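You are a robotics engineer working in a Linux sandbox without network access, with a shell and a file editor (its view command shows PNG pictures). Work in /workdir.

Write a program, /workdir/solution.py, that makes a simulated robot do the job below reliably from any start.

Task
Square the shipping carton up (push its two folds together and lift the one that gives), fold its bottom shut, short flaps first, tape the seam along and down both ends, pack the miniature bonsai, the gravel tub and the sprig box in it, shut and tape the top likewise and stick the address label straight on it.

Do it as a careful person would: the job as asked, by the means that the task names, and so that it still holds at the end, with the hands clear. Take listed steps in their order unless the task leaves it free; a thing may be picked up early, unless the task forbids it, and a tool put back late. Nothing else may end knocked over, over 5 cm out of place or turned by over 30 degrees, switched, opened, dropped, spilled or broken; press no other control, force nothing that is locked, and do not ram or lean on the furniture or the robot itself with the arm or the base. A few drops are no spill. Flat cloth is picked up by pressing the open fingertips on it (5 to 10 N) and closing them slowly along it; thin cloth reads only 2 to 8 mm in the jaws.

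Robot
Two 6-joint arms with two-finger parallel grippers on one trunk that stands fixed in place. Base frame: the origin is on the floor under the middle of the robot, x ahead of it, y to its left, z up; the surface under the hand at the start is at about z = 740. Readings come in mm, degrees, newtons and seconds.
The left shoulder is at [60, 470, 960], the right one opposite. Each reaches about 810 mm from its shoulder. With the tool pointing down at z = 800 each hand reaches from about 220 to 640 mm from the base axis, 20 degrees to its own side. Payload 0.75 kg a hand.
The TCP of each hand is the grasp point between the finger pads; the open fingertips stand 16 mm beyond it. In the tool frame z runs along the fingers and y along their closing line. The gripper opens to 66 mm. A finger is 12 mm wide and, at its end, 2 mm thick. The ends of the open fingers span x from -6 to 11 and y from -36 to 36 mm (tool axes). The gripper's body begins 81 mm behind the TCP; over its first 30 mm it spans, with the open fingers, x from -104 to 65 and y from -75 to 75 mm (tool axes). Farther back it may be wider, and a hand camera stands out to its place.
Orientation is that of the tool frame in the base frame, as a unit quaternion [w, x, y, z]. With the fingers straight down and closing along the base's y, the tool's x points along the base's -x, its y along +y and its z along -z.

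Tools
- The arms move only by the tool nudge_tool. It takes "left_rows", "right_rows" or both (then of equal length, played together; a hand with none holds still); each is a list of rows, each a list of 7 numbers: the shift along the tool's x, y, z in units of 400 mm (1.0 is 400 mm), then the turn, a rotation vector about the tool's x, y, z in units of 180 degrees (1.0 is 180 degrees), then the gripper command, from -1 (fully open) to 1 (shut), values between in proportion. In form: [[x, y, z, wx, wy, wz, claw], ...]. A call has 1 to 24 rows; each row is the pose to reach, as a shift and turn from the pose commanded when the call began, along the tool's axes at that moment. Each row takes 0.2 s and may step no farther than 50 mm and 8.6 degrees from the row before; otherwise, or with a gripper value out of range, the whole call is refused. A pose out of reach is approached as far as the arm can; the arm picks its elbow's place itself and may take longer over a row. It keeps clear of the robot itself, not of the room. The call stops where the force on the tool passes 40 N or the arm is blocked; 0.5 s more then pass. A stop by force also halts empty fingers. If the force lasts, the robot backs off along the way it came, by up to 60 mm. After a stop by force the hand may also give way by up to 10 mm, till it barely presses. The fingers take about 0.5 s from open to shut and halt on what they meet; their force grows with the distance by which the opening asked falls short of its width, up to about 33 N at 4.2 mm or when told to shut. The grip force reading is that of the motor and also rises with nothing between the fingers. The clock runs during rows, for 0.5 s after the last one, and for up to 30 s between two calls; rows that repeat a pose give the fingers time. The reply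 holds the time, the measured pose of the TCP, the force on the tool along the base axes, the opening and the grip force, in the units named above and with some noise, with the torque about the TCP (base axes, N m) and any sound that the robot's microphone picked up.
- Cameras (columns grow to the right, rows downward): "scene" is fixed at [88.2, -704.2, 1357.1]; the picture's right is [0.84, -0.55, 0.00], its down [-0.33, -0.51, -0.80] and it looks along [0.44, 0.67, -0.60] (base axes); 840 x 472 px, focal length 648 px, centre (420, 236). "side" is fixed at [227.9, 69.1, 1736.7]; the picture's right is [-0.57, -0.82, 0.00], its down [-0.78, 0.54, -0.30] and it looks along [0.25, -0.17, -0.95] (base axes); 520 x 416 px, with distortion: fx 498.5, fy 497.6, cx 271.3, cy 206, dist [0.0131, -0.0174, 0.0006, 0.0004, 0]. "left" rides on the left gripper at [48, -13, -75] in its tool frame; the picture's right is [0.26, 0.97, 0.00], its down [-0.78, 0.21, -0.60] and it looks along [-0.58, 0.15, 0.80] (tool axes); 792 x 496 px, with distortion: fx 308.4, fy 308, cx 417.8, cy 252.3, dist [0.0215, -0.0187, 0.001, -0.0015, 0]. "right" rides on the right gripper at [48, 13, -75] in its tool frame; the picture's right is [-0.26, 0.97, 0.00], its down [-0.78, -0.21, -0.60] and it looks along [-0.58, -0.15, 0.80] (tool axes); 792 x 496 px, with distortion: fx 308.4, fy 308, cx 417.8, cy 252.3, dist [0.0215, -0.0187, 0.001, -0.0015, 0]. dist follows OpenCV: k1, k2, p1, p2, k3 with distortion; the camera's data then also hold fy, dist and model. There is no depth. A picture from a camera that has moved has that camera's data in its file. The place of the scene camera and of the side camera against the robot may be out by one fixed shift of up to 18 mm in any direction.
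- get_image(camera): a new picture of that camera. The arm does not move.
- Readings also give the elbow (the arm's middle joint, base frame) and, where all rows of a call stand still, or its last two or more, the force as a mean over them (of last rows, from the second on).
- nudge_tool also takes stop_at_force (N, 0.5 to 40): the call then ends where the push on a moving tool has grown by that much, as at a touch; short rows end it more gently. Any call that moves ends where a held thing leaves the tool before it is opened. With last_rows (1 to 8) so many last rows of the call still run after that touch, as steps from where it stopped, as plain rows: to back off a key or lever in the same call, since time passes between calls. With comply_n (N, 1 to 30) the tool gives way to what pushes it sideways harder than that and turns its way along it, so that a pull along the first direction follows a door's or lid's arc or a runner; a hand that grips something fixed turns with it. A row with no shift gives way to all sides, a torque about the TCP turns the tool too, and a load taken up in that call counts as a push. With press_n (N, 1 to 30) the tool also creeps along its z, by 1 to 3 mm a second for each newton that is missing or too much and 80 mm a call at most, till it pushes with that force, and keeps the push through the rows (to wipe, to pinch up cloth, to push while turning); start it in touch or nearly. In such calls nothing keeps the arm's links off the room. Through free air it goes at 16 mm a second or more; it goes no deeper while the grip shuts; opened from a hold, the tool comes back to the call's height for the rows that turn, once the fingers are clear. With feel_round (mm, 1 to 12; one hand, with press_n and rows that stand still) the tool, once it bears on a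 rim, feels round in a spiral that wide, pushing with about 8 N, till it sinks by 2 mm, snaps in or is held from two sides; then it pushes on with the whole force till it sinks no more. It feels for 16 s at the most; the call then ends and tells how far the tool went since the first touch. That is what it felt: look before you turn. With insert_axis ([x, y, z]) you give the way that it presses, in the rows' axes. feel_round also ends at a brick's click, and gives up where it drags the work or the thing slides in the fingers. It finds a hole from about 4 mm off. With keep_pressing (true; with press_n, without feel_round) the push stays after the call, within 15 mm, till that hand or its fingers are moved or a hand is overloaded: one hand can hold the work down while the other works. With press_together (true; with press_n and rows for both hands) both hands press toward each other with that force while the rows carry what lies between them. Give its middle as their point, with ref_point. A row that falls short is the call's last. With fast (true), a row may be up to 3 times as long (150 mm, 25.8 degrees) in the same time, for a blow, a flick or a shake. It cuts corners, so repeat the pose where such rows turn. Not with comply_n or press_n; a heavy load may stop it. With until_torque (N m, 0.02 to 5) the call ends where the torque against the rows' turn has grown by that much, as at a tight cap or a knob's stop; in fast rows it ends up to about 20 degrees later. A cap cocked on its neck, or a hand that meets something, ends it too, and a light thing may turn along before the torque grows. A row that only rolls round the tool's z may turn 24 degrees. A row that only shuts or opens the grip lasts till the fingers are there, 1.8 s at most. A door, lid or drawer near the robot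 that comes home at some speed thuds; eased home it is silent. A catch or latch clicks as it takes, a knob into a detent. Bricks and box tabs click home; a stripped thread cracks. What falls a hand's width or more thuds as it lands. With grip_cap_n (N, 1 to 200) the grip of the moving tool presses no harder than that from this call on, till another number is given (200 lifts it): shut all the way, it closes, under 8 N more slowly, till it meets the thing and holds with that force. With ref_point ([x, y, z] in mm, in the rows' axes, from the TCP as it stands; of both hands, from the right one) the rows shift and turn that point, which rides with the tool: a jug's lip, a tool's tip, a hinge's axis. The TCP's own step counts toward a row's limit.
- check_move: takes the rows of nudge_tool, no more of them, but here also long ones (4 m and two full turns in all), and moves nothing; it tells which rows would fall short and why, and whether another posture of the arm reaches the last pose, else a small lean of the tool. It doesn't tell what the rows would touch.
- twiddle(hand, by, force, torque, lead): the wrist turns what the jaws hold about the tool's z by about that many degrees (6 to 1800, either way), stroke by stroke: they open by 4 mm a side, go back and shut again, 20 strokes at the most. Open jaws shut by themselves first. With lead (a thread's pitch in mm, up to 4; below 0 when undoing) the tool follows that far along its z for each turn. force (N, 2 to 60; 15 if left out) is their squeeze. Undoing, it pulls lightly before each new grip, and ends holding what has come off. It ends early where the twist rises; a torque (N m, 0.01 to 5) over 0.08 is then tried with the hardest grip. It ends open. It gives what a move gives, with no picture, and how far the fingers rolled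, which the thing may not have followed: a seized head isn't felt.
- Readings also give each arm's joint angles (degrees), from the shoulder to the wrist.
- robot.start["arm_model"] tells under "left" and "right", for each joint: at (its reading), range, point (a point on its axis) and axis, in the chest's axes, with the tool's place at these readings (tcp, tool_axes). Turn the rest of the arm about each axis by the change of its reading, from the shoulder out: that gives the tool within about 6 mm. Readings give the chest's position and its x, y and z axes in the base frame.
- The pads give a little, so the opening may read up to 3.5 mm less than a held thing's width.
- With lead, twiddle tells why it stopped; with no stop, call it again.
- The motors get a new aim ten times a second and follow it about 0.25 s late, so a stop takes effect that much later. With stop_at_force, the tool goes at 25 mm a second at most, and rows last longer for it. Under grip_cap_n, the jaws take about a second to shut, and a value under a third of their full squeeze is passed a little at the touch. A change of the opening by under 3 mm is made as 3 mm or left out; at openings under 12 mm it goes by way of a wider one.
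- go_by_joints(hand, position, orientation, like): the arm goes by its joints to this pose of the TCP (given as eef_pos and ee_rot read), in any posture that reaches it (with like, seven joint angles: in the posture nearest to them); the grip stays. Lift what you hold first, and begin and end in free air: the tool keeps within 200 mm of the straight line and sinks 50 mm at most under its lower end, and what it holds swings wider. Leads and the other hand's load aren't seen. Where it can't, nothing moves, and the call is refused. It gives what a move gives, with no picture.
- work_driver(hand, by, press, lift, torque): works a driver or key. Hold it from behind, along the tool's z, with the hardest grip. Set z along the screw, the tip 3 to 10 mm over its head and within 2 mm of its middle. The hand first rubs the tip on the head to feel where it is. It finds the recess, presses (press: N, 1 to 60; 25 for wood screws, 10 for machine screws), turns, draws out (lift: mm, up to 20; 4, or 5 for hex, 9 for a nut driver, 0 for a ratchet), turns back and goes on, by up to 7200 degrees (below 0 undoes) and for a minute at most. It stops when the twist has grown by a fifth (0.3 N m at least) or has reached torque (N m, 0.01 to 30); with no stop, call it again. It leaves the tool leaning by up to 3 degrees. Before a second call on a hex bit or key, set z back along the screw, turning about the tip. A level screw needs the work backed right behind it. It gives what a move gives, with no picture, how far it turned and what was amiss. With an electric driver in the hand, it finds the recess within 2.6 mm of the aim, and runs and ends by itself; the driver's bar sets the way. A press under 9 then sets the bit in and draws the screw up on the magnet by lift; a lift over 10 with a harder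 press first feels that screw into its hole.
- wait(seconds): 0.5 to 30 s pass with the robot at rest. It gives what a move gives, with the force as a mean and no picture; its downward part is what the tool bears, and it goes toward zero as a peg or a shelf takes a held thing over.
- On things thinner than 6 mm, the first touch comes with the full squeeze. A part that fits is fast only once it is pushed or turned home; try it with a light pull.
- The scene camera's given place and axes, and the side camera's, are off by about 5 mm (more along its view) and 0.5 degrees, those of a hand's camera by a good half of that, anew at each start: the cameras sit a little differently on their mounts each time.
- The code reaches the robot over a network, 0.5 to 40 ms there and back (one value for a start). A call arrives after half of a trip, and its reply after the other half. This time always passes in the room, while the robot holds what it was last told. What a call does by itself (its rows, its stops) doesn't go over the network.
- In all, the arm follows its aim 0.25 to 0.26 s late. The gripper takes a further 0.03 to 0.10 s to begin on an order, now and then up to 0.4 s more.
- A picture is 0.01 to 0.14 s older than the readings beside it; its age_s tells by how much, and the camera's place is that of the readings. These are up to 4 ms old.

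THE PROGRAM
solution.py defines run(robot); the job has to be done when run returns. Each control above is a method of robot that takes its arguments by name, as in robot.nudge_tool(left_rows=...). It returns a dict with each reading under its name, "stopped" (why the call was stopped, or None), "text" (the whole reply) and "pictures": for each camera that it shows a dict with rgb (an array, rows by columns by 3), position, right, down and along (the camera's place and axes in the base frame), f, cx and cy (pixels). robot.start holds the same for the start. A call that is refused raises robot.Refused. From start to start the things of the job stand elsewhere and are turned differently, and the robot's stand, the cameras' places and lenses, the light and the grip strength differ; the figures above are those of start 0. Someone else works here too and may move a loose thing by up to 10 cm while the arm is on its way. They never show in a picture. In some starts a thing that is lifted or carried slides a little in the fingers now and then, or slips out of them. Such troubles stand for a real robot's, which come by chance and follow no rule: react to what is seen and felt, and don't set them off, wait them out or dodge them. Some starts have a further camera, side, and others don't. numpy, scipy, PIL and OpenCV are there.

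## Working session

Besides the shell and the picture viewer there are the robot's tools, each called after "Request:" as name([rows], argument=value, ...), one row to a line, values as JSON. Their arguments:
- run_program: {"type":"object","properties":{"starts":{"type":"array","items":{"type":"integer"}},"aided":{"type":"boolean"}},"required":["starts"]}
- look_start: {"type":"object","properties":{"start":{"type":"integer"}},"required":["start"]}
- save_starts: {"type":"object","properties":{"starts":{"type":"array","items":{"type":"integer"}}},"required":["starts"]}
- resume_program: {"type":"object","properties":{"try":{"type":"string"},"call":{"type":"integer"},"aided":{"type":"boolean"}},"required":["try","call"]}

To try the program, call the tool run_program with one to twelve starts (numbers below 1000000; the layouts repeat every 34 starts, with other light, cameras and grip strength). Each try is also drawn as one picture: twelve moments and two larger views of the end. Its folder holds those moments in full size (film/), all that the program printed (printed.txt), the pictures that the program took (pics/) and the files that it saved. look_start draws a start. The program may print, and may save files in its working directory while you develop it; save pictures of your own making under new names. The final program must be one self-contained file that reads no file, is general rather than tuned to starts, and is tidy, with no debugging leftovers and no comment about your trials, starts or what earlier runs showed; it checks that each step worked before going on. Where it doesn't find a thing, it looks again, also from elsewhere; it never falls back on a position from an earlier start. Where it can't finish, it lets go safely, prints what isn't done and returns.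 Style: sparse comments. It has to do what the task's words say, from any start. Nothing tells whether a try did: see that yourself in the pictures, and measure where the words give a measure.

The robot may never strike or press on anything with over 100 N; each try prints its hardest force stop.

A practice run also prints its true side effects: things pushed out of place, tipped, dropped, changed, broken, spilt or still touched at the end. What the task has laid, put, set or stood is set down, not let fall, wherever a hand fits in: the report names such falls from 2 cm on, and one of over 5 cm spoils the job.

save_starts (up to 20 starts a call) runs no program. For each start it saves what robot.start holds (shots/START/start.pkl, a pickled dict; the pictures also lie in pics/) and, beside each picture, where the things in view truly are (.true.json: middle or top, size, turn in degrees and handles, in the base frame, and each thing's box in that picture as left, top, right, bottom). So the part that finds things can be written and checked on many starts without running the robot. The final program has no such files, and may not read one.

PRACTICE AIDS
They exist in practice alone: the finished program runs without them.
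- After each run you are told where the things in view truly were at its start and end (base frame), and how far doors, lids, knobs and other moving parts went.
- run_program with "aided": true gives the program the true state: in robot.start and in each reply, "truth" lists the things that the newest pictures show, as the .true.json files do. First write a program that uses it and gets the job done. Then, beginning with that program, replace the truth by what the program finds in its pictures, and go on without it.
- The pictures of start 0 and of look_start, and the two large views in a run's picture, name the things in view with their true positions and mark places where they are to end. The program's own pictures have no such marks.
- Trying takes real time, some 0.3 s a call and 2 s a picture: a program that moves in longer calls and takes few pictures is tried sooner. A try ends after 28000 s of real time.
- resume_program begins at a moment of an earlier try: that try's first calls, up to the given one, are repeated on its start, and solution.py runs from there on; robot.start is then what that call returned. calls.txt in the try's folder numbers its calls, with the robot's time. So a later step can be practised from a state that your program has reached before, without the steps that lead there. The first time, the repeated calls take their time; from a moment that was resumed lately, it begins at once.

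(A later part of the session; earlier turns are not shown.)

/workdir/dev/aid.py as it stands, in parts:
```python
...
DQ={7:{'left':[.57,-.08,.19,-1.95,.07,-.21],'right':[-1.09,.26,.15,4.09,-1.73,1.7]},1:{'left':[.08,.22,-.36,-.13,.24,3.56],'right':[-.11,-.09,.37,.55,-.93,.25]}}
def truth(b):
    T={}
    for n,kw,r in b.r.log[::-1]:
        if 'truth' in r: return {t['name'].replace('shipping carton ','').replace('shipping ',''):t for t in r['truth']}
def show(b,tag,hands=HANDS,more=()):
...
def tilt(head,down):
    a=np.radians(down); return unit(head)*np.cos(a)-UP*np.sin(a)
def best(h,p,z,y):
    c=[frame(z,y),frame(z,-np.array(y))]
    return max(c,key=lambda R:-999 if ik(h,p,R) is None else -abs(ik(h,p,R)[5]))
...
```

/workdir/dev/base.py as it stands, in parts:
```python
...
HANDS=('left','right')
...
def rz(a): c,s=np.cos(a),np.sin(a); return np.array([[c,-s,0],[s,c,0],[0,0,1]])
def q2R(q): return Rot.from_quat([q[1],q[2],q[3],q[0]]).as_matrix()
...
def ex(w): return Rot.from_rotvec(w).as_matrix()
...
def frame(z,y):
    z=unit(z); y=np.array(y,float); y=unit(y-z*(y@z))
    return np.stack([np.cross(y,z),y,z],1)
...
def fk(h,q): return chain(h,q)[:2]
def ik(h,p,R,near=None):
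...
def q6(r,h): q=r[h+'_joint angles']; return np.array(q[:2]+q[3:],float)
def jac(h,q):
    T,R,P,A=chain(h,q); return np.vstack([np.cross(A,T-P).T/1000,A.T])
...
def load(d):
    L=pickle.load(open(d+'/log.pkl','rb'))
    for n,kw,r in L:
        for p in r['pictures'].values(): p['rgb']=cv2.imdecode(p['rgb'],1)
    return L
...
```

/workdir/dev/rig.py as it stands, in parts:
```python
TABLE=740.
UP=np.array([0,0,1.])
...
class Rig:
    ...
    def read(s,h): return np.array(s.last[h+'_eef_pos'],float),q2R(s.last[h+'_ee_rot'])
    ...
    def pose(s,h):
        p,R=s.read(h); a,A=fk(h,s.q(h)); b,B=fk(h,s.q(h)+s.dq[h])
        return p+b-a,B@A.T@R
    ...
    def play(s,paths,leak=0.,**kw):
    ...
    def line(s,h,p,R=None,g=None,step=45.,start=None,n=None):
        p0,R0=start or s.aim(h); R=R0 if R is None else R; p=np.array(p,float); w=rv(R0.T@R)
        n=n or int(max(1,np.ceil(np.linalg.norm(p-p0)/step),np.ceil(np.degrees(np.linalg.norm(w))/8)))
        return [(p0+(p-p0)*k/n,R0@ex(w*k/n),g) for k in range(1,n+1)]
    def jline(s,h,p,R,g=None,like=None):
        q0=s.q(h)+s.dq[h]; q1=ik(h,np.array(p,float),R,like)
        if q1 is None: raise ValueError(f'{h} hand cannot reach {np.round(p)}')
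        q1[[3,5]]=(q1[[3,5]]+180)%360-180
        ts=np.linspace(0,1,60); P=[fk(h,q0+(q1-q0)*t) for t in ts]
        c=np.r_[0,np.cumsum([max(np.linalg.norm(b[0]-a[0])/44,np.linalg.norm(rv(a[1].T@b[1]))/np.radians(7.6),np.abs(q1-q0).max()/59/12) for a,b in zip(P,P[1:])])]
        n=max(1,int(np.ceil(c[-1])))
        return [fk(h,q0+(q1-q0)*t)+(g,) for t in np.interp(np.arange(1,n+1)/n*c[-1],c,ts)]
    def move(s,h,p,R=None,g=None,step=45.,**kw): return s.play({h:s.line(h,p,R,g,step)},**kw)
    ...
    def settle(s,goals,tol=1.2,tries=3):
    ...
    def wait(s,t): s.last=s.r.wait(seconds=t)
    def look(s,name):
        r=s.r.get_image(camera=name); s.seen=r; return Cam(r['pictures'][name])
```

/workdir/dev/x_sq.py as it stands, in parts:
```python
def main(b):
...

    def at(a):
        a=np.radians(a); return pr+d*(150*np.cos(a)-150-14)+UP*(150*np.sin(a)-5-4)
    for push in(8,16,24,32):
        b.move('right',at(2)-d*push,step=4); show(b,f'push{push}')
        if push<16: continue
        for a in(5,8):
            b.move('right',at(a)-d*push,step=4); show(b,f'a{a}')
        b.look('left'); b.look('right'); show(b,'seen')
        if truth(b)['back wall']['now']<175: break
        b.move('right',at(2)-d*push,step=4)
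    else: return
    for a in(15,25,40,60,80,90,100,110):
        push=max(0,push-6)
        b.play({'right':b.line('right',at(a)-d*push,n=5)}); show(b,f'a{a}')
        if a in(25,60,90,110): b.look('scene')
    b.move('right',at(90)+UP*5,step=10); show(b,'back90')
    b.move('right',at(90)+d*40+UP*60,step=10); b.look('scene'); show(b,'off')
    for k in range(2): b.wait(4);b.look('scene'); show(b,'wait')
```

```bash
cd /workdir && ./last | cut -c1-200; ./mo left,right,scene 4 420 - 3:11
```

```text
/workdir/runs/016_start7
[ 0.  -1.  -0.1]
above #5 l:[445.  69. 774.] e[0. 0. 0.] F[-0.  0.  2.] o0 r:[ 443. -332.  776.] e[0. 0. 0.] F[ 2.  0. -1.] o66 | kw178 lw2 C[450 -55 742] y-90 t0 
down #6 l:[443.  70. 755.] e[-2.  0.  5.] F[-9. 10. 14.] o0 r:[ 445. -333.  759.] e[-0. -2.  4.] F[-3. -1.  2.] o66 | kw178 lw2 C[450 -55 742] y-90 t0 
[445.   69.5 754.6] [ 445.  -331.2  758. ]
push8 #7 l:[443.  70. 755.] e[-2.  0.  5.] F[-8. 10. 14.] o0 r:[ 445. -313.  758.] e[ 0. -4.  4.] F[-4. -2.  2.] o66 | kw178 lw2 C[451 -51 742] y-90 t0 
push16 #8 l:[443.  70. 755.] e[-2.  0.  5.] F[-6.  9. 13.] o0 r:[ 446. -313.  757.] e[  1. -12.   3.] F[-5. -6.  5.] o66 | kw178 lw2 C[451 -51 742] y-90 t0 
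a5 #9 l:[444.  70. 755.] e[-1.  0.  6.] F[-8.  7. 12.] o0 r:[ 444. -313.  758.] e[ -1. -12.  -4.] F[-2. -4. -2.] o66 | kw178 lw2 C[451 -51 742] y-91 t0 
a8 #10 l:[444.  70. 755.] e[-1.  0.  6.] F[-8.  7. 12.] o0 r:[ 443. -313.  763.] e[ -2. -13.  -7.] F[-0. -4. -3.] o66 | kw178 lw2 C[451 -51 742] y-91 t0 
seen #12 l:[444.  70. 755.] e[-1.  0.  6.] F[-8.  7. 12.] o0 r:[ 443. -313.  763.] e[ -2. -13.  -7.] F[-0. -4. -3.] o66 | kw178 lw2 rw2 C[451 -51 742] y-91 t0 
push24 #14 l:[444.  70. 755.] e[-1.  0.  5.] F[-7.  8. 11.] o0 r:[ 450. -312.  759.] e[  5. -19.   5.] F[ -3. -10.   5.] o66 | kw178 lw2 rw2 C[451 -50 743] y-91 t1 
a5 #15 l:[444.  70. 755.] e[-1.  0.  5.] F[-7.  9. 12.] o0 r:[ 448. -312.  759.] e[  3. -19.  -3.] F[ 0. -8. -0.] o66 | kw178 lw2 rw2 C[450 -51 743] y-91 t1 
a8 #16 l:[444.  70. 755.] e[-1.  0.  5.] F[-7.  8. 12.] o0 r:[ 446. -312.  762.] e[  1. -20.  -8.] F[ 1. -7. -3.] o66 | kw178 lw2 rw2 C[450 -51 744] y-91 t0 
seen #18 l:[444.  70. 755.] e[-1.  0.  5.] F[-7.  8. 12.] o0 r:[ 446. -312.  762.] e[  1. -20.  -8.] F[ 1. -7. -3.] o66 | kw178 lw2 rw2 C[450 -51 744] y-91 t0 
push32 #20 l:[444.  70. 755.] e[-1.  0.  5.] F[-7.  8. 12.] o0 r:[ 453. -312.  759.] e[  8. -27.   5.] F[ -4. -14.   6.] o66 | kw178 lw2 rw2 C[451 -50 743] y-91 t1 
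a5 #21 l:[444.  70. 755.] e[-1.  0.  5.] F[-7.  9. 13.] o0 r:[ 451. -312.  759.] e[  6. -27.  -3.] F[ -0. -12.   1.] o66 | kw178 lw2 rw2 C[451 -50 743] y-91 t1 
a8 #22 l:[444.  70. 755.] e[-1.  0.  5.] F[-7.  9. 13.] o0 r:[ 448. -312.  761.] e[  3. -28.  -9.] F[  2. -10.  -4.] o66 | kw178 lw2 rw2 C[450 -51 744] y-92 t0 
seen #24 l:[444.  70. 755.] e[-1.  0.  5.] F[-7.  9. 13.] o0 r:[ 448. -312.  761.] e[  3. -28.  -9.] F[  2. -10.  -4.] o66 | kw178 lw2 rw2 C[450 -51 744] y-92 t0 
/workdir/runs/016_start7 6 (526, 1680, 3)
```

View /workdir/tmp/m.png

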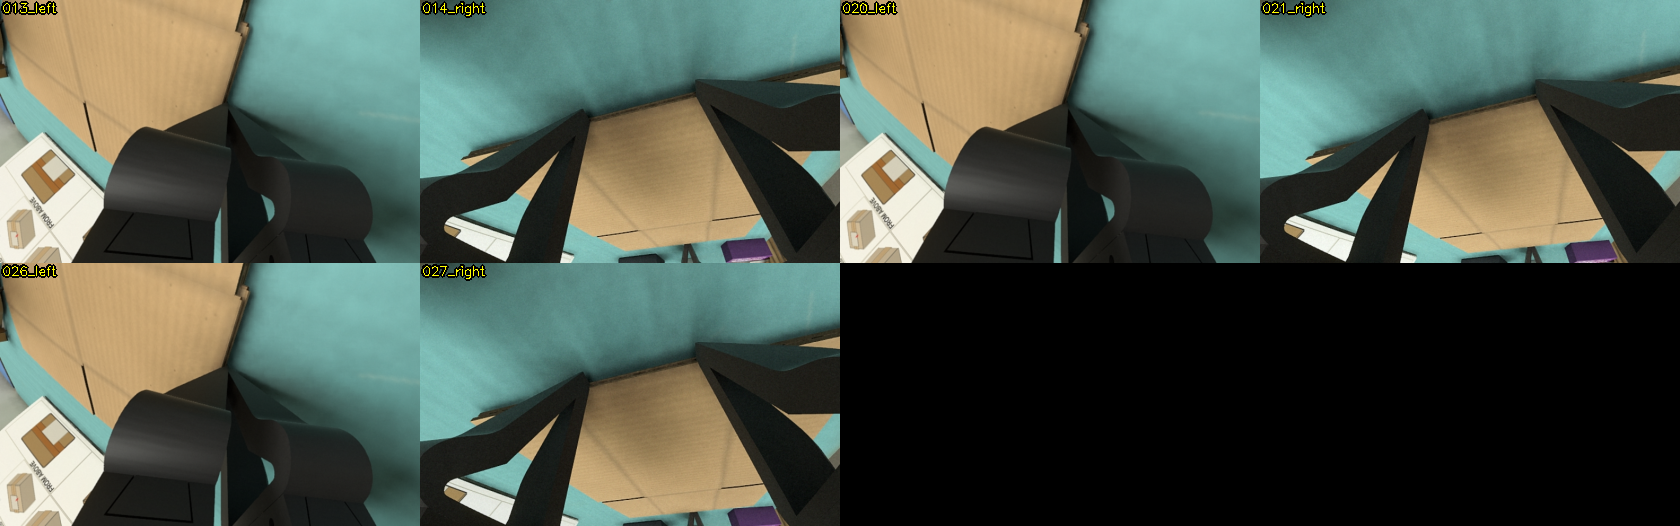

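```bash
cd /workdir && cat > tmp/stiff.py <<'E'
exec(open('dev/base.py').read())
np.set_printoptions(suppress=True,linewidth=170,precision=2)
E=[];T=[]
for d in('009_start7','014_start7','015_start7','016_start7'):
    L=load('runs/'+d); r=L[0][2]; cmd={h:(np.array(r[h+'_eef_pos']),q2R(r[h+'_ee_rot'])) for h in HANDS}
    for n,kw,r in L[1:]:
        if n!='nudge_tool': continue
        for h in HANDS:
            if h+'_rows' in kw:
                w=np.array(kw[h+'_rows'][-1]); p,R=cmd[h]; cmd[h]=(p+R@w[:3]*400,R@ex(w[3:6]*np.pi))
                if r['stopped'] or 'out of reach' in r['text']: cmd[h]=(np.array(r[h+'_eef_pos']),q2R(r[h+'_ee_rot'])); continue
                q=q6(r,h); qc=ik(h,*cmd[h],q); qm=ik(h,np.array(r[h+'_eef_pos']),q2R(r[h+'_ee_rot']),q)
                E.append(qm-qc); T.append(jac(h,q).T@np.r_[r[h+'_force'],r[h+'_torque']])
E=np.array(E);T=np.array(T)
for j in range(6):
    k=np.polyfit(T[:,j],E[:,j],1); print(j,'deg/Nm %.3f off %.2f'%tuple(k),'res %.2f'%np.std(E[:,j]-np.polyval(k,T[:,j])),'T range',T[:,j].min().round(2),T[:,j].max().round(2),'E range',E[:,j].min().round(1),E[:,j].max().round(1), 'Nm/rad %.1f'%(57.3/k[0]))
E
python3 tmp/stiff.py
```

```text
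0 deg/Nm 0.727 off -0.10 res 0.66 T range -8.0 0.91 E range -6.4 0.7 Nm/rad 78.9
1 deg/Nm 0.357 off 0.18 res 0.39 T range -5.55 3.3 E range -1.3 1.8 Nm/rad 160.5
2 deg/Nm 0.421 off 0.01 res 0.36 T range -1.9 2.72 E range -0.8 1.8 Nm/rad 136.1
3 deg/Nm 0.517 off 0.41 res 1.08 T range -2.01 1.07 E range -2.4 2.2 Nm/rad 110.8
4 deg/Nm 0.172 off 0.14 res 0.36 T range -0.96 2.2 E range -0.7 1.3 Nm/rad 333.1
5 deg/Nm 2.840 off -0.39 res 0.68 T range -0.47 0.29 E range -1.7 1.8 Nm/rad 20.2
```

```bash
cd /workdir && cat >> dev/rig.py <<'E'
STIFF=np.array([72,160,136,100,60,20.])
def lean(h,p,R,F):
    q=ik(h,np.array(p,float),R); return fk(h,q+np.degrees(jac(h,q)[:3].T@np.array(F,float)/STIFF))
E
python3 - <<'E'
s=open('dev/x_sq.py').read()
s=s[:s.index("    def at(a)")]+'''
    def at(a):
        a=np.radians(a); return pr+d*(150*np.cos(a)-150-16)+UP*(150*np.sin(a)-5)
    def go(a,F,n=4):
        al=np.arctan2(150*np.sin(np.radians(a)),220+150*np.cos(np.radians(a))); f=d*np.cos(al)+UP*np.sin(al)
        b.play({'left':b.line('left',*lean('left',pl,RL,d*F*.7-UP*8),n=n),'right':b.line('right',*lean('right',at(a),RR,-f*F),n=n)}); show(b,f'a{a} F{F}')
    go(2,8); go(2,15); go(6,15); go(9,15)
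    for F in(20,25,30,35):
        go(9,F)
        if truth(b)['back wall']['now']<176: break
    else:
        b.look('left'); b.look('right'); b.look('scene'); return
    for a in(15,25,40,60,80,90,100,110):
        F=max(3,F*.6); go(a,F)
        if a in(25,60,90,110): b.look('scene')
    go(90,0)
    b.move('right',at(90)+d*40+UP*60,step=10); b.look('scene'); show(b,'off')
    for k in range(2): b.wait(4);b.look('scene'); show(b,'wait')
'''
open('dev/x_sq.py','w').write(s)
E
./mk dev/x_sq.py
```

```text
(no output)
```

Request:
run_program(starts=[7], aided=true)

```text
start 7: the program ran to its end; ended at 18 s after 17 calls; force stops 0; side effects: none; picture: runs/017_start7/film.png
truly, at the start (base frame, mm): shipping carton middle [450.0, -55.0, 742.0], turned -90.0 degrees; miniature bonsai middle [456.0, 315.0, 783.0], turned -162.0 degrees; shipping carton inside top [400.0, -55.0, 818.0], turned -90.0 degrees; gravel tub middle [312.0, 283.0, 771.0], turned 174.0 degrees; sprig box middle [315.0, 152.0, 757.0], turned -12.0 degrees; address label middle [555.0, 220.0, 815.0], turned -90.0 degrees; shipping carton front bottom flap middle [356.0, -55.0, 742.0], turned to 0.0 degrees (shut 90.0, open 0.0); shipping carton left bottom flap middle [360.0, -20.0, 748.0], turned to 0.0 degrees (shut 90.0, open 0.0); shipping carton back bottom flap middle [356.0, -205.0, 751.0], turned to 0.0 degrees (shut 90.0, open 0.0); shipping carton left wall middle [450.0, -20.0, 748.0], turned to 2.0 degrees (shut 90.0, open 0.0); shipping carton back wall middle [450.0, -205.0, 751.0], turned to 178.0 degrees (shut 90.0, open 0.0); label feeder middle [581.0, 220.0, 777.0], turned -90.0 degrees; shipping carton left top flap middle [540.0, -20.0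, 748.0], turned to 0.0 degrees (shut 90.0, open 0.0); shipping carton front top flap middle [544.0, -55.0, 742.0], turned to 0.0 degrees (shut 90.0, open 0.0); shipping carton back top flap middle [544.0, -205.0, 751.0], turned to 0.0 degrees (shut 90.0, open 0.0); red tape gun middle [464.0, -456.0, 769.0], turned 10.0 degrees
truly, at the end (base frame, mm): shipping carton middle [424.0, -99.0, 742.0], turned -78.0 degrees; miniature bonsai middle [456.0, 315.0, 783.0], turned -162.0 degrees; shipping carton inside top [375.0, -110.0, 818.0], turned -78.0 degrees; gravel tub middle [312.0, 283.0, 771.0], turned 174.0 degrees; sprig box middle [315.0, 152.0, 757.0], turned -12.0 degrees; address label middle [555.0, 220.0, 815.0], turned -90.0 degrees; shipping carton back wall middle [456.0, -246.0, 751.0], turned to 178.0 degrees (shut 90.0, open 0.0); shipping carton back bottom flap middle [364.0, -266.0, 751.0], turned to 0.0 degrees (shut 90.0, open 0.0); shipping carton left wall middle [416.0, -65.0, 748.0], turned to 2.0 degrees (shut 90.0, open 0.0); shipping carton left bottom flap middle [329.0, -84.0, 748.0], turned to 0.0 degrees (shut 90.0, open 0.0); shipping carton left top flap middle [504.0, -46.0, 748.0], turned to 0.0 degrees (shut 90.0, open 0.0); shipping carton back top flap middle [548.0, -226.0, 751.0], turned to 0.0 degrees (shut 90.0, open 0.0); shipping carton front bottom flap middle [332.0, -120.0, 742.0], turned to 0.0 degrees (shut 90.0, open 0.0); shipping carton front top flap middle [516.0, -79.0, 742.0], turned to 0.0 degrees (shut 90.0, open 0.0); red tape gun middle [464.0, -456.0, 769.0], turned 10.0 degrees; label feeder middle [581.0, 220.0, 777.0], turned -90.0 degrees
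truly, parts that move: shipping carton front bottom flap turns from 90 (shut) to 0 (open) degrees: 0 at the start, 0 to 0 on the way, 0 at the end; shipping carton left bottom flap turns from 90 (shut) to 0 (open) degrees: 0 at the start, 0 to 0 on the way, 0 at the end; shipping carton back bottom flap turns from 90 (shut) to 0 (open) degrees: 0 at the start, 0 to 0 on the way, 0 at the end; shipping carton left wall turns from 90 (shut) to 0 (open) degrees: 2 at the start, 2 to 2 on the way, 2 at the end; shipping carton back wall turns from 90 (shut) to 0 (open) degrees: 178 at the start, 178 to 178 on the way, 178 at the end; shipping carton left top flap turns from 90 (shut) to 0 (open) degrees: 0 at the start, 0 to 0 on the way, 0 at the end; shipping carton front top flap turns from 90 (shut) to 0 (open) degrees: 0 at the start, 0 to 0 on the way, 0 at the end; shipping carton back top flap turns from 90 (shut) to 0 (open) degrees: 0 at the start, 0 to 0 on the way, 0 at the end
```

```bash
cd /workdir && ./last | cut -c1-200; ./mo left,right,scene 4 420 - 3:11
```

```text
/workdir/runs/017_start7
[ 0.  -1.  -0.1]
above #5 l:[445.  69. 774.] e[0. 0. 0.] F[0. 0. 1.] o0 r:[ 442. -334.  775.] e[0. 0. 0.] F[-1. -0. -1.] o66 | kw178 lw2 C[450 -55 742] y-90 t0 
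down #6 l:[443.  70. 755.] e[-2.  1.  5.] F[-9. 10. 14.] o0 r:[ 447. -332.  761.] e[ 2. -1.  6.] F[-3. -1.  1.] o66 | kw178 lw2 C[450 -55 742] y-90 t0 
[445.   69.5 754.6] [ 445.  -331.2  758. ]
a2 F8 #7 l:[443.  70. 755.] e[16.  7. 15.] F[-4.  9. 19.] o0 r:[ 447. -312.  763.] e[  5. -16.   2.] F[-3. -8.  0.] o66 | kw178 lw2 C[449 -51 742] y-90 t0 
a2 F15 #8 l:[443.  70. 755.] e[24. 20. 11.] F[-4. 14. 17.] o0 r:[ 448. -312.  763.] e[ 10. -33.  -1.] F[ -2. -14.  -1.] o66 | kw178 lw2 C[449 -50 742] y-90 t0 
a6 F15 #9 l:[443.  69. 755.] e[24. 19. 11.] F[-3. 14. 16.] o0 r:[ 438. -282.  769.] e[-0. -3. -5.] F[-1.  1. -3.] o66 | kw178 lw2 C[447 -52 742] y-91 t0 
a9 F15 #10 l:[443.  69. 755.] e[24. 19. 11.] F[-3. 15. 19.] o0 r:[ 437. -278.  777.] e[-1.  0. -4.] F[ 1.  0. -2.] o66 | kw178 lw2 C[447 -52 742] y-91 t0 
a9 F20 #11 l:[443.  69. 755.] e[29. 27.  8.] F[-2. 16. 16.] o0 r:[ 433. -270.  778.] e[-1. -4. -4.] F[-1. -1. -2.] o66 | kw178 lw2 C[447 -52 742] y-91 t0 
a9 F25 #12 l:[440.  63. 755.] e[33. 31.  4.] F[-1. 15. 13.] o0 r:[ 431. -258.  781.] e[ 0. -4. -3.] F[-0. -0. -2.] o66 | kw178 lw2 C[446 -57 742] y-90 t0 
a9 F30 #13 l:[431.  51. 755.] e[30. 27.  1.] F[ 1. 12.  9.] o0 r:[ 427. -247.  782.] e[-0. -5. -4.] F[ 0. -1. -2.] o66 | kw178 lw2 C[441 -70 742] y-88 t0 
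a9 F35 #14 l:[391.  18. 755.] e[-3.  2. -3.] F[-3.  2.  2.] o0 r:[ 423. -235.  784.] e[ 1. -4. -4.] F[ 1. -0. -2.] o66 | kw178 lw2 C[424 -99 742] y-78 t0 
/workdir/runs/017_start7 3 (263, 1260, 3)
```

View /workdir/tmp/m.png

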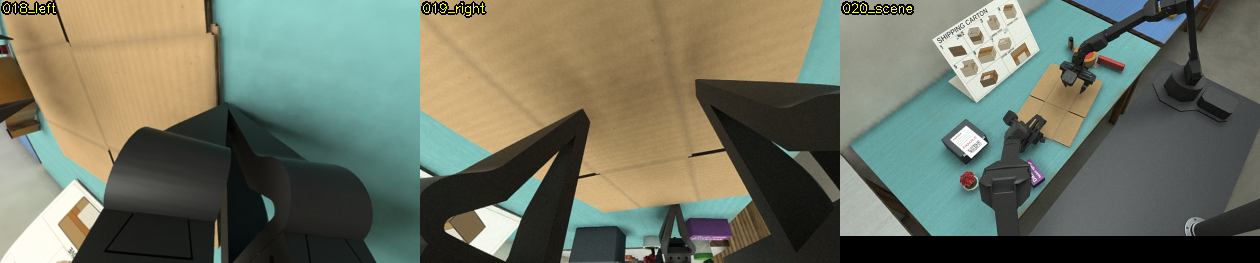

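```bash
cd /workdir && cat > dev/x_sq.py <<'E'
def main(b):
    b.dq={h:np.array(v) for h,v in DQ[7].items()}
    c=np.array([440,-55,TABLE]); d=np.array([0,-1.,0]); v=np.array([1.,0,0])
    zl=tilt(d,58); RL=frame(zl,np.cross(v,zl))
    if RL[0,0]>0: RL=RL@rz(np.pi)
    zr=tilt(-d,62); RR=frame(zr,np.cross(v,zr))
    if RR[0,0]>0: RR=RR@rz(np.pi)
    low=-np.sign(RR[2,1])*RR[:,1]
    tipR=zr*16+low*33; tipL=zl*16
    pl=c-d*116-tipL+UP; pr=c+d*268-tipR+UP*1
    b.play({'left':b.jline('left',pl+UP*100,RL,0),'right':b.jline('right',pr+UP*100,RR,66)},leak=.5)
    b.play({'left':b.line('left',pl+UP*20),'right':b.line('right',pr+UP*20)})
    b.settle({'left':(pl+UP*20,RL),'right':(pr+UP*20,RR)}); show(b,'above')
    b.play({'left':b.line('left',pl-UP*5,step=8),'right':b.line('right',pr-UP*4,step=8)}); show(b,'down'); print(pl,pr)
    def at(a):
        a=np.radians(a); return pr+d*(150*np.cos(a)-150-16)+UP*(150*np.sin(a)-5)
    def go(a,F,n=4):
        al=np.arctan2(150*np.sin(np.radians(a)),220+150*np.cos(np.radians(a))); f=d*np.cos(al)+UP*np.sin(al)
        b.play({'left':b.line('left',*lean('left',pl,RL,d*F*.5-UP*8),n=n),'right':b.line('right',*lean('right',at(a),RR,-f*F),n=n)}); show(b,f'a{a} F{F}')
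    go(1,3); go(2,8); go(6,8); go(9,8); b.look('left'); b.look('right')
    for F in(12,16,20,25,30):
        go(9,F)
        if truth(b)['back wall']['now']<176: break
    else:
        b.look('left'); b.look('right'); b.look('scene'); return
    for a in(15,25,40,60,80,90,100,110):
        F=max(3,F*.6); go(a,F)
        if a in(25,60,90,110): b.look('scene')
    go(90,0)
    b.move('right',at(90)+d*40+UP*60,step=10); b.look('scene'); show(b,'off')
    for k in range(2): b.wait(4);b.look('scene'); show(b,'wait')
E
./mk dev/x_sq.py
```

```text
(no output)
```

Request:
run_program(starts=[7], aided=true)

```text
start 7: the program ran to its end; ended at 18 s after 20 calls; force stops 0; side effects: post carton is still touched; post carton right is still touched; picture: runs/018_start7/film.png
truly, at the start (base frame, mm): shipping carton middle [450.0, -55.0, 742.0], turned -90.0 degrees; miniature bonsai middle [456.0, 315.0, 783.0], turned -162.0 degrees; shipping carton inside top [400.0, -55.0, 818.0], turned -90.0 degrees; gravel tub middle [312.0, 283.0, 771.0], turned 174.0 degrees; sprig box middle [315.0, 152.0, 757.0], turned -12.0 degrees; address label middle [555.0, 220.0, 815.0], turned -90.0 degrees; shipping carton front bottom flap middle [356.0, -55.0, 742.0], turned to 0.0 degrees (shut 90.0, open 0.0); shipping carton left bottom flap middle [360.0, -20.0, 748.0], turned to 0.0 degrees (shut 90.0, open 0.0); shipping carton back bottom flap middle [356.0, -205.0, 751.0], turned to 0.0 degrees (shut 90.0, open 0.0); shipping carton left wall middle [450.0, -20.0, 748.0], turned to 2.0 degrees (shut 90.0, open 0.0); shipping carton back wall middle [450.0, -205.0, 751.0], turned to 178.0 degrees (shut 90.0, open 0.0); label feeder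 middle [581.0, 220.0, 777.0], turned -90.0 degrees; shipping carton left top flap middle [540.0, -20.0, 748.0], turned to 0.0 degrees (shut 90.0, open 0.0); shipping carton front top flap middle [544.0, -55.0, 742.0], turned to 0.0 degrees (shut 90.0, open 0.0); shipping carton back top flap middle [544.0, -205.0, 751.0], turned to 0.0 degrees (shut 90.0, open 0.0); red tape gun middle [464.0, -456.0, 769.0], turned 10.0 degrees
truly, at the end (base frame, mm): shipping carton middle [450.0, -51.0, 746.0], turned -90.0 degrees; miniature bonsai middle [456.0, 315.0, 783.0], turned -162.0 degrees; shipping carton inside top [400.0, -48.0, 823.0], turned -90.0 degrees; gravel tub middle [312.0, 283.0, 771.0], turned 174.0 degrees; sprig box middle [315.0, 152.0, 757.0], turned -12.0 degrees; address label middle [555.0, 220.0, 815.0], turned -90.0 degrees; shipping carton right wall middle [448.0, -236.0, 756.0], turned to 2.0 degrees (shut 90.0, open 0.0); shipping carton left wall middle [450.0, -16.0, 751.0], turned to 2.0 degrees (shut 90.0, open 0.0); shipping carton back wall middle [448.0, -200.0, 761.0], turned to 178.0 degrees (shut 90.0, open 0.0); shipping carton right bottom flap middle [358.0, -235.0, 756.0], turned to -0.0 degrees (shut 90.0, open 0.0); shipping carton left bottom flap middle [360.0, -15.0, 751.0], turned to 0.0 degrees (shut 90.0, open 0.0); shipping carton right top flap middle [538.0, -237.0, 756.0], turned to -0.0 degrees (shut 90.0, open 0.0); shipping carton back bottom flap middle [355.0, -200.0, 761.0], turned to 0.0 degrees (shut 90.0, open 0.0); shipping carton left top flap middle [540.0, -16.0, 751.0], turned to 0.0 degrees (shut 90.0, open 0.0); shipping carton back top flap middle [542.0, -201.0, 761.0], turned to 0.0 degrees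 (shut 90.0, open 0.0); shipping carton front bottom flap middle [356.0, -50.0, 746.0], turned to 0.0 degrees (shut 90.0, open 0.0)
truly, parts that move: shipping carton front bottom flap turns from 90 (shut) to 0 (open) degrees: 0 at the start, 0 to 0 on the way, 0 at the end; shipping carton left bottom flap turns from 90 (shut) to 0 (open) degrees: 0 at the start, 0 to 0 on the way, 0 at the end; shipping carton back bottom flap turns from 90 (shut) to 0 (open) degrees: 0 at the start, 0 to 0 on the way, 0 at the end; shipping carton left wall turns from 90 (shut) to 0 (open) degrees: 2 at the start, 2 to 2 on the way, 2 at the end; shipping carton back wall turns from 90 (shut) to 0 (open) degrees: 178 at the start, 178 to 178 on the way, 178 at the end; shipping carton left top flap turns from 90 (shut) to 0 (open) degrees: 0 at the start, 0 to 0 on the way, 0 at the end; shipping carton front top flap turns from 90 (shut) to 0 (open) degrees: 0 at the start, 0 to 0 on the way, 0 at the end; shipping carton back top flap turns from 90 (shut) to 0 (open) degrees: 0 at the start, 0 to 0 on the way, 0 at the end
```

```bash
cd /workdir && ./last | cut -c1-200; ./mo left,right,scene 4 420 - 3:11
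```

```text
/workdir/runs/018_start7
above #5 l:[440.  69. 774.] e[0. 0. 0.] F[ 0. -0.  2.] o0 r:[ 438. -303.  788.] e[0. 0. 0.] F[-1. -1. -1.] o66 | kw178 lw2 C[450 -55 742] y-90 t0 
down #6 l:[437.  70. 755.] e[-3.  0.  6.] F[-7.  9. 12.] o0 r:[ 441. -302.  770.] e[ 1. -1.  3.] F[-3. -1.  2.] o66 | kw178 lw2 C[450 -55 742] y-90 t0 
[440.   69.5 754.6] [ 440.  -301.4  770.6]
a1 F3 #7 l:[437.  70. 755.] e[ 9. -4. 19.] F[-3.  6. 20.] o0 r:[ 440. -285.  771.] e[ 2. -6.  2.] F[-3. -3.  2.] o66 | kw178 lw2 C[450 -51 742] y-90 t0 
a2 F8 #8 l:[437.  70. 755.] e[13.  3. 17.] F[-3.  8. 18.] o0 r:[ 440. -285.  771.] e[  7. -17.  -2.] F[-1. -8. -1.] o66 | kw178 lw2 C[450 -51 742] y-90 t0 
a6 F8 #9 l:[437.  70. 755.] e[13.  3. 17.] F[-3.  9. 19.] o0 r:[ 437. -285.  774.] e[  4. -18.  -9.] F[-1. -8. -3.] o66 | kw178 lw2 C[450 -51 743] y-91 t1 
a9 F8 #10 l:[437.  70. 755.] e[13.  3. 17.] F[-3.  9. 20.] o0 r:[ 437. -284.  782.] e[  5. -18.  -9.] F[-1. -8. -3.] o66 | kw178 lw2 C[450 -51 745] y-91 t2 
a9 F12 #13 l:[437.  70. 755.] e[16.  8. 15.] F[-1. 10. 19.] o0 r:[ 437. -284.  784.] e[  9. -27.  -8.] F[  1. -11.  -3.] o66 | kw178 lw2 rw2 C[450 -51 746] y-91 t2 
a9 F16 #14 l:[437.  70. 755.] e[19. 13. 13.] F[-2. 12. 17.] o0 r:[ 437. -284.  784.] e[ 13. -35.  -9.] F[  0. -16.  -4.] o66 | kw178 lw2 rw2 C[450 -51 746] y-91 t2 
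a9 F20 #15 l:[437.  70. 755.] e[22. 18. 11.] F[-4. 16. 18.] o0 r:[ 437. -284.  785.] e[ 17. -43.  -9.] F[  0. -19.  -2.] o66 | kw178 lw2 rw2 C[450 -51 746] y-91 t2 
a9 F25 #16 l:[437.  70. 755.] e[26. 24.  8.] F[-4. 20. 20.] o0 r:[ 437. -284.  785.] e[ 23. -54. -11.] F[  0. -24.  -2.] o66 | kw178 lw2 rw2 C[450 -51 746] y-91 t2 
  ! stopped in row 4 (right hand): the arm was blocked; the commanded pose is now the measured one
a9 F30 #17 l:[437.  70. 755.] e[0. 0. 0.] F[-2.  4.  5.] o0 r:[ 437. -284.  785.] e[0. 0. 0.] F[-1. -1. -0.] o66 | kw178 lw2 rw2 C[450 -51 746] y-90 t2 {'stopped': 'stopped in row 4 (right hand): the 
/workdir/runs/018_start7 5 (526, 1680, 3)
```

View /workdir/tmp/m.png

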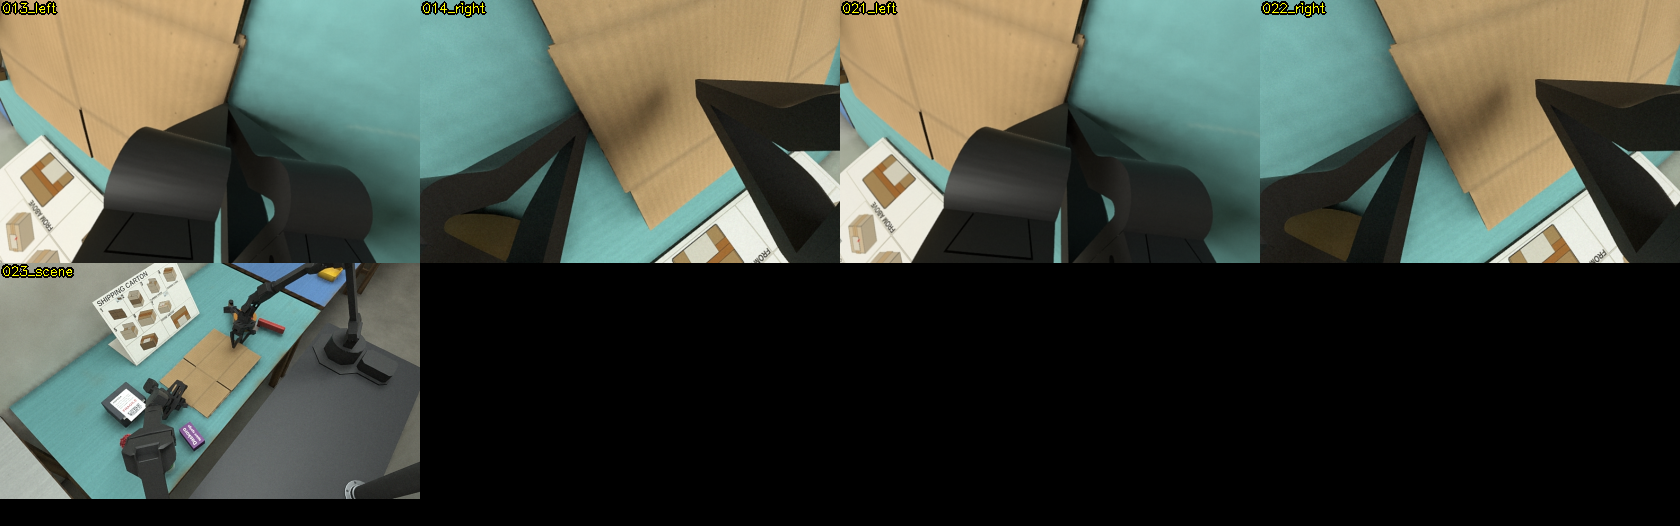

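```bash
cd /workdir && python3 - <<'E'
s=open('dev/x_sq.py').read()
s=s.replace("    def at(a):\n        a=np.radians(a); return pr+d*(150*np.cos(a)-150-16)+UP*(150*np.sin(a)-5)",
"""    p0=b.pose('right')[0]; pr[2]=p0[2]+9.3; b.move('right',pr+UP*4); b.settle({'right':(pr,RR)},tol=.7,tries=4); show(b,'set')
    def at(a):
        a=np.radians(a); return pr+d*(150*np.cos(a)-150-14)+UP*(150*np.sin(a)-5.2)""")
s=s.replace("go(1,3); go(2,8); go(6,8); go(9,8); b.look('left'); b.look('right')","go(2,1); go(2,4); go(2,8); b.look('right'); go(5,8); go(8,8); b.look('right')").replace("go(9,F)","go(8,F)").replace("(12,16,20,25,30)","(12,16,20,25)")
open('dev/x_sq.py','w').write(s)
E
./mk dev/x_sq.py
```

```text
(no output)
```

Request:
run_program(starts=[7], aided=true)

```text
start 7: the program ran to its end; ended at 22 s after 25 calls; force stops 0; side effects: post carton is still touched; picture: runs/019_start7/film.png
truly, at the start (base frame, mm): shipping carton middle [450.0, -55.0, 742.0], turned -90.0 degrees; miniature bonsai middle [456.0, 315.0, 783.0], turned -162.0 degrees; shipping carton inside top [400.0, -55.0, 818.0], turned -90.0 degrees; gravel tub middle [312.0, 283.0, 771.0], turned 174.0 degrees; sprig box middle [315.0, 152.0, 757.0], turned -12.0 degrees; address label middle [555.0, 220.0, 815.0], turned -90.0 degrees; shipping carton front bottom flap middle [356.0, -55.0, 742.0], turned to 0.0 degrees (shut 90.0, open 0.0); shipping carton left bottom flap middle [360.0, -20.0, 748.0], turned to 0.0 degrees (shut 90.0, open 0.0); shipping carton back bottom flap middle [356.0, -205.0, 751.0], turned to 0.0 degrees (shut 90.0, open 0.0); shipping carton left wall middle [450.0, -20.0, 748.0], turned to 2.0 degrees (shut 90.0, open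 0.0); shipping carton back wall middle [450.0, -205.0, 751.0], turned to 178.0 degrees (shut 90.0, open 0.0); label feeder middle [581.0, 220.0, 777.0], turned -90.0 degrees; shipping carton left top flap middle [540.0, -20.0, 748.0], turned to 0.0 degrees (shut 90.0, open 0.0); shipping carton front top flap middle [544.0, -55.0, 742.0], turned to 0.0 degrees (shut 90.0, open 0.0); shipping carton back top flap middle [544.0, -205.0, 751.0], turned to 0.0 degrees (shut 90.0, open 0.0); red tape gun middle [464.0, -456.0, 769.0], turned 10.0 degrees
truly, at the end (base frame, mm): shipping carton middle [451.0, -53.0, 742.0], turned -90.0 degrees; miniature bonsai middle [456.0, 315.0, 783.0], turned -162.0 degrees; shipping carton inside top [401.0, -53.0, 818.0], turned -90.0 degrees; gravel tub middle [312.0, 283.0, 771.0], turned 174.0 degrees; sprig box middle [315.0, 152.0, 757.0], turned -12.0 degrees; address label middle [555.0, 220.0, 815.0], turned -90.0 degrees; shipping carton back wall middle [450.0, -203.0, 751.0], turned to 178.0 degrees (shut 90.0, open 0.0); shipping carton back bottom flap middle [357.0, -203.0, 751.0], turned to 0.0 degrees (shut 90.0, open 0.0); shipping carton left wall middle [451.0, -18.0, 748.0], turned to 2.0 degrees (shut 90.0, open 0.0); shipping carton left bottom flap middle [361.0, -18.0, 748.0], turned to 0.0 degrees (shut 90.0, open 0.0); shipping carton left top flap middle [541.0, -18.0, 748.0], turned to 0.0 degrees (shut 90.0, open 0.0); shipping carton front bottom flap middle [357.0, -53.0, 742.0], turned to 0.0 degrees (shut 90.0, open 0.0); shipping carton back top flap middle [544.0, -203.0, 751.0], turned to 0.0 degrees (shut 90.0, open 0.0); shipping carton front top flap middle [544.0, -53.0, 742.0], turned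 to 0.0 degrees (shut 90.0, open 0.0); label feeder middle [581.0, 220.0, 777.0], turned -90.0 degrees; red tape gun middle [464.0, -456.0, 769.0], turned 10.0 degrees
truly, parts that move: shipping carton front bottom flap turns from 90 (shut) to 0 (open) degrees: 0 at the start, 0 to 0 on the way, 0 at the end; shipping carton left bottom flap turns from 90 (shut) to 0 (open) degrees: 0 at the start, 0 to 0 on the way, 0 at the end; shipping carton back bottom flap turns from 90 (shut) to 0 (open) degrees: 0 at the start, 0 to 0 on the way, 0 at the end; shipping carton left wall turns from 90 (shut) to 0 (open) degrees: 2 at the start, 2 to 2 on the way, 2 at the end; shipping carton back wall turns from 90 (shut) to 0 (open) degrees: 178 at the start, 178 to 178 on the way, 178 at the end; shipping carton left top flap turns from 90 (shut) to 0 (open) degrees: 0 at the start, 0 to 0 on the way, 0 at the end; shipping carton front top flap turns from 90 (shut) to 0 (open) degrees: 0 at the start, 0 to 0 on the way, 0 at the end; shipping carton back top flap turns from 90 (shut) to 0 (open) degrees: 0 at the start, 0 to 0 on the way, 0 at the end
```

```bash
cd /workdir && ./last | cut -c1-200
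```

```text
/workdir/runs/019_start7
above #5 l:[440.  70. 772.] e[0. 0. 0.] F[ 2. -2. -0.] o0 r:[ 440. -303.  789.] e[0. 0. 0.] F[ 2.  1. -1.] o66 | kw178 lw2 C[450 -55 742] y-90 t0 
down #6 l:[439.  70. 755.] e[-1.  1.  6.] F[-5.  5.  8.] o0 r:[ 439. -304.  768.] e[-1. -3.  1.] F[-1. -1.  3.] o66 | kw178 lw2 C[450 -55 742] y-90 t0 
[440.   69.5 754.6] [ 440.  -301.4  770.6]
set #11 l:[439.  70. 755.] e[-1.  1.  6.] F[-5.  6.  8.] o0 r:[ 439. -301.  778.] e[0. 0. 0.] F[-0.  0. -2.] o66 | kw178 lw2 C[450 -55 742] y-90 t0 
a2 F1 #12 l:[439.  70. 755.] e[10. -6. 20.] F[ 1.  1. 13.] o0 r:[ 438. -287.  779.] e[-1. -2.  2.] F[-2. -2. -0.] o66 | kw178 lw2 C[450 -54 742] y-90 t0 
a2 F4 #13 l:[439.  70. 755.] e[12. -2. 18.] F[ 0.  3. 13.] o0 r:[ 438. -283.  780.] e[ 1. -5.  1.] F[ 0. -3. -0.] o66 | kw178 lw2 C[451 -51 742] y-90 t0 
a2 F8 #14 l:[439.  70. 755.] e[15.  3. 17.] F[-0.  4. 13.] o0 r:[ 432. -270.  781.] e[-1. -1.  1.] F[-2. -1.  0.] o66 | kw178 lw2 C[451 -51 742] y-90 t0 
a5 F8 #16 l:[439.  70. 755.] e[15.  3. 17.] F[-2.  6. 12.] o0 r:[ 430. -270.  783.] e[-2. -1. -4.] F[-0.  0. -3.] o66 | kw178 lw2 C[451 -51 742] y-90 t0 
a8 F8 #17 l:[439.  70. 755.] e[15.  3. 17.] F[ 1.  4. 12.] o0 r:[ 431. -270.  791.] e[-2. -2. -4.] F[ 1.  0. -3.] o66 | kw178 lw2 C[451 -51 742] y-90 t0 
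a8 F12 #19 l:[439.  70. 755.] e[18.  8. 15.] F[-2.  7. 13.] o0 r:[ 426. -261.  792.] e[-3. -2. -4.] F[ 0. -1. -1.] o66 | kw178 lw2 C[451 -51 742] y-90 t0 
a8 F16 #20 l:[439.  70. 755.] e[21. 13. 13.] F[ 0.  9. 14.] o0 r:[ 422. -253.  794.] e[-3. -3. -3.] F[ 0. -1. -2.] o66 | kw178 lw2 C[451 -51 742] y-90 t0 
a8 F20 #21 l:[439.  70. 755.] e[24. 18. 11.] F[-1. 12. 12.] o0 r:[ 417. -245.  794.] e[-3. -3. -4.] F[-0.  1. -3.] o66 | kw178 lw2 C[451 -51 742] y-90 t0 
a8 F25 #22 l:[438.  68. 755.] e[27. 22.  9.] F[-1. 14. 11.] o0 r:[ 412. -233.  796.] e[-3. -2. -3.] F[ 0. -0. -1.] o66 | kw178 lw2 C[451 -53 742] y-90 t0 
```

```bash
cd /workdir && cat > dev/x_sq.py <<'E'
def main(b):
    b.dq={h:np.array(v) for h,v in DQ[7].items()}
    c=np.array([450,-55,TABLE]); d=np.array([0,-1.,0]); v=np.array([1.,0,0])
    zl=tilt(v,33); RL=best('left',c-v*150+UP*50,zl,np.cross(d,zl))
    zr=tilt(-d,55); RR=frame(zr,np.cross(v,zr))
    if RR[0,0]>0: RR=RR@rz(np.pi)
    tipR=zr*16-np.sign(RR[2,1])*RR[:,1]*34; tipL=zl*16-np.sign(RL[2,1])*RL[:,1]*35
    pl=c+d*22-v*146-tipL; pr=c-v*35+d*270-tipR+UP*1
    print(ik('left',pl,RL))
    b.play({'left':b.jline('left',pl+UP*100,RL,66),'right':b.jline('right',pr+UP*100,RR,66)},leak=.5)
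    b.play({'left':b.line('left',pl+UP*20),'right':b.line('right',pr+UP*20)})
    b.settle({'left':(pl+UP*20,RL),'right':(pr+UP*20,RR)}); show(b,'above')
    b.play({'left':b.line('left',pl-UP*5,step=8),'right':b.line('right',pr-UP*4,step=8)}); show(b,'down'); print(pl,pr)
    pl[2]=b.pose('left')[0][2]+6.5; b.move('left',pl+UP*3); b.settle({'left':(pl,RL)},tol=.8); show(b,'set'); b.look('left')
    b.move('left',pl+v*14,step=4); b.settle({'left':(pl+v*14,RL)},tol=.8); show(b,'near'); b.look('left')
    b.move('left',pl+v*28,step=4); show(b,'in'); b.look('left')
    pl=b.pose('left')[0]; b.move('left',*lean('left',pl+v*3-UP*3,RL,-UP*12),step=4); show(b,'pin'); b.look('left')
    def at(a):
        a=np.radians(a); return pr+d*(150*np.cos(a)-150-18)+UP*(150*np.sin(a)-5)
    for a in(1,5,8,12,16,20):
        b.move('right',at(a),step=4); show(b,f'a{a}')
        if a in(8,20): b.look('left'); b.look('right')
    b.move('right',at(1),step=6); b.look('left'); show(b,'back'); b.wait(3);b.look('scene'); show(b,'wait')
E
./mk dev/x_sq.py
```

```text
(no output)
```

Request:
run_program(starts=[7], aided=true)

```text
start 7: the program ran to its end; ended at 31 s after 33 calls; force stops 0; side effects: post carton back is still touched; post carton left bottom is still touched; picture: runs/020_start7/film.png
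truly, at the start (base frame, mm): shipping carton middle [450.0, -55.0, 742.0], turned -90.0 degrees; miniature bonsai middle [456.0, 315.0, 783.0], turned -162.0 degrees; shipping carton inside top [400.0, -55.0, 818.0], turned -90.0 degrees; gravel tub middle [312.0, 283.0, 771.0], turned 174.0 degrees; sprig box middle [315.0, 152.0, 757.0], turned -12.0 degrees; address label middle [555.0, 220.0, 815.0], turned -90.0 degrees; shipping carton front bottom flap middle [356.0, -55.0, 742.0], turned to 0.0 degrees (shut 90.0, open 0.0); shipping carton left bottom flap middle [360.0, -20.0, 748.0], turned to 0.0 degrees (shut 90.0, open 0.0); shipping carton back bottom flap middle [356.0, -205.0, 751.0], turned to 0.0 degrees (shut 90.0, open 0.0); shipping carton left wall middle [450.0, -20.0, 748.0], turned to 2.0 degrees (shut 90.0, open 0.0); shipping carton back wall middle [450.0, -205.0, 751.0], turned to 178.0 degrees (shut 90.0, open 0.0); label feeder middle [581.0, 220.0, 777.0], turned -90.0 degrees; shipping carton left top flap middle [540.0, -20.0, 748.0], turned to 0.0 degrees (shut 90.0, open 0.0); shipping carton front top flap middle [544.0, -55.0, 742.0], turned to 0.0 degrees (shut 90.0, open 0.0); shipping carton back top flap middle [544.0, -205.0, 751.0], turned to 0.0 degrees (shut 90.0, open 0.0); red tape gun middle [464.0, -456.0, 769.0], turned 10.0 degrees
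truly, at the end (base frame, mm): shipping carton middle [450.0, -55.0, 744.0], turned -90.0 degrees; miniature bonsai middle [456.0, 315.0, 783.0], turned -162.0 degrees; shipping carton inside top [401.0, -57.0, 821.0], turned -90.0 degrees; gravel tub middle [312.0, 283.0, 771.0], turned 174.0 degrees; sprig box middle [315.0, 152.0, 757.0], turned -12.0 degrees; address label middle [555.0, 220.0, 815.0], turned -90.0 degrees; shipping carton front bottom flap middle [356.0, -55.0, 744.0], turned to -0.1 degrees (shut 90.0, open 0.0); shipping carton left bottom flap middle [360.0, -20.0, 751.0], turned to 0.6 degrees (shut 90.0, open 0.0); shipping carton right wall middle [451.0, -240.0, 743.0], turned to 2.0 degrees (shut 90.0, open 0.0); shipping carton right bottom flap middle [361.0, -240.0, 743.0], turned to -0.0 degrees (shut 90.0, open 0.0); shipping carton back wall middle [451.0, -205.0, 750.0], turned to 178.0 degrees (shut 90.0, open 0.0); shipping carton back bottom flap middle [357.0, -205.0, 750.0], turned to 0.0 degrees (shut 90.0, open 0.0); shipping carton left wall middle [450.0, -20.0, 752.0], turned to 2.0 degrees (shut 90.0, open 0.0); shipping carton right top flap middle [541.0, -239.0, 743.0], turned to -0.0 degrees (shut 90.0, open 0.0); shipping carton back top flap middle [545.0, -205.0, 750.0], turned to 0.0 degrees (shut 90.0, open 0.0); red tape gun middle [464.0, -456.0, 769.0], turned 10.0 degrees
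truly, parts that move: shipping carton front bottom flap turns from 90 (shut) to 0 (open) degrees: 0 at the start, -0.1 to 0 on the way, -0.1 at the end; shipping carton left bottom flap turns from 90 (shut) to 0 (open) degrees: 0 at the start, 0 to 0.6 on the way, 0.6 at the end; shipping carton back bottom flap turns from 90 (shut) to 0 (open) degrees: 0 at the start, 0 to 0 on the way, 0 at the end; shipping carton left wall turns from 90 (shut) to 0 (open) degrees: 2 at the start, 2 to 2 on the way, 2 at the end; shipping carton back wall turns from 90 (shut) to 0 (open) degrees: 178 at the start, 178 to 178 on the way, 178 at the end; shipping carton left top flap turns from 90 (shut) to 0 (open) degrees: 0 at the start, 0 to 0 on the way, 0 at the end; shipping carton front top flap turns from 90 (shut) to 0 (open) degrees: 0 at the start, 0 to 0 on the way, 0 at the end; shipping carton back top flap turns from 90 (shut) to 0 (open) degrees: 0 at the start, 0 to 0 on the way, 0 at the end
```

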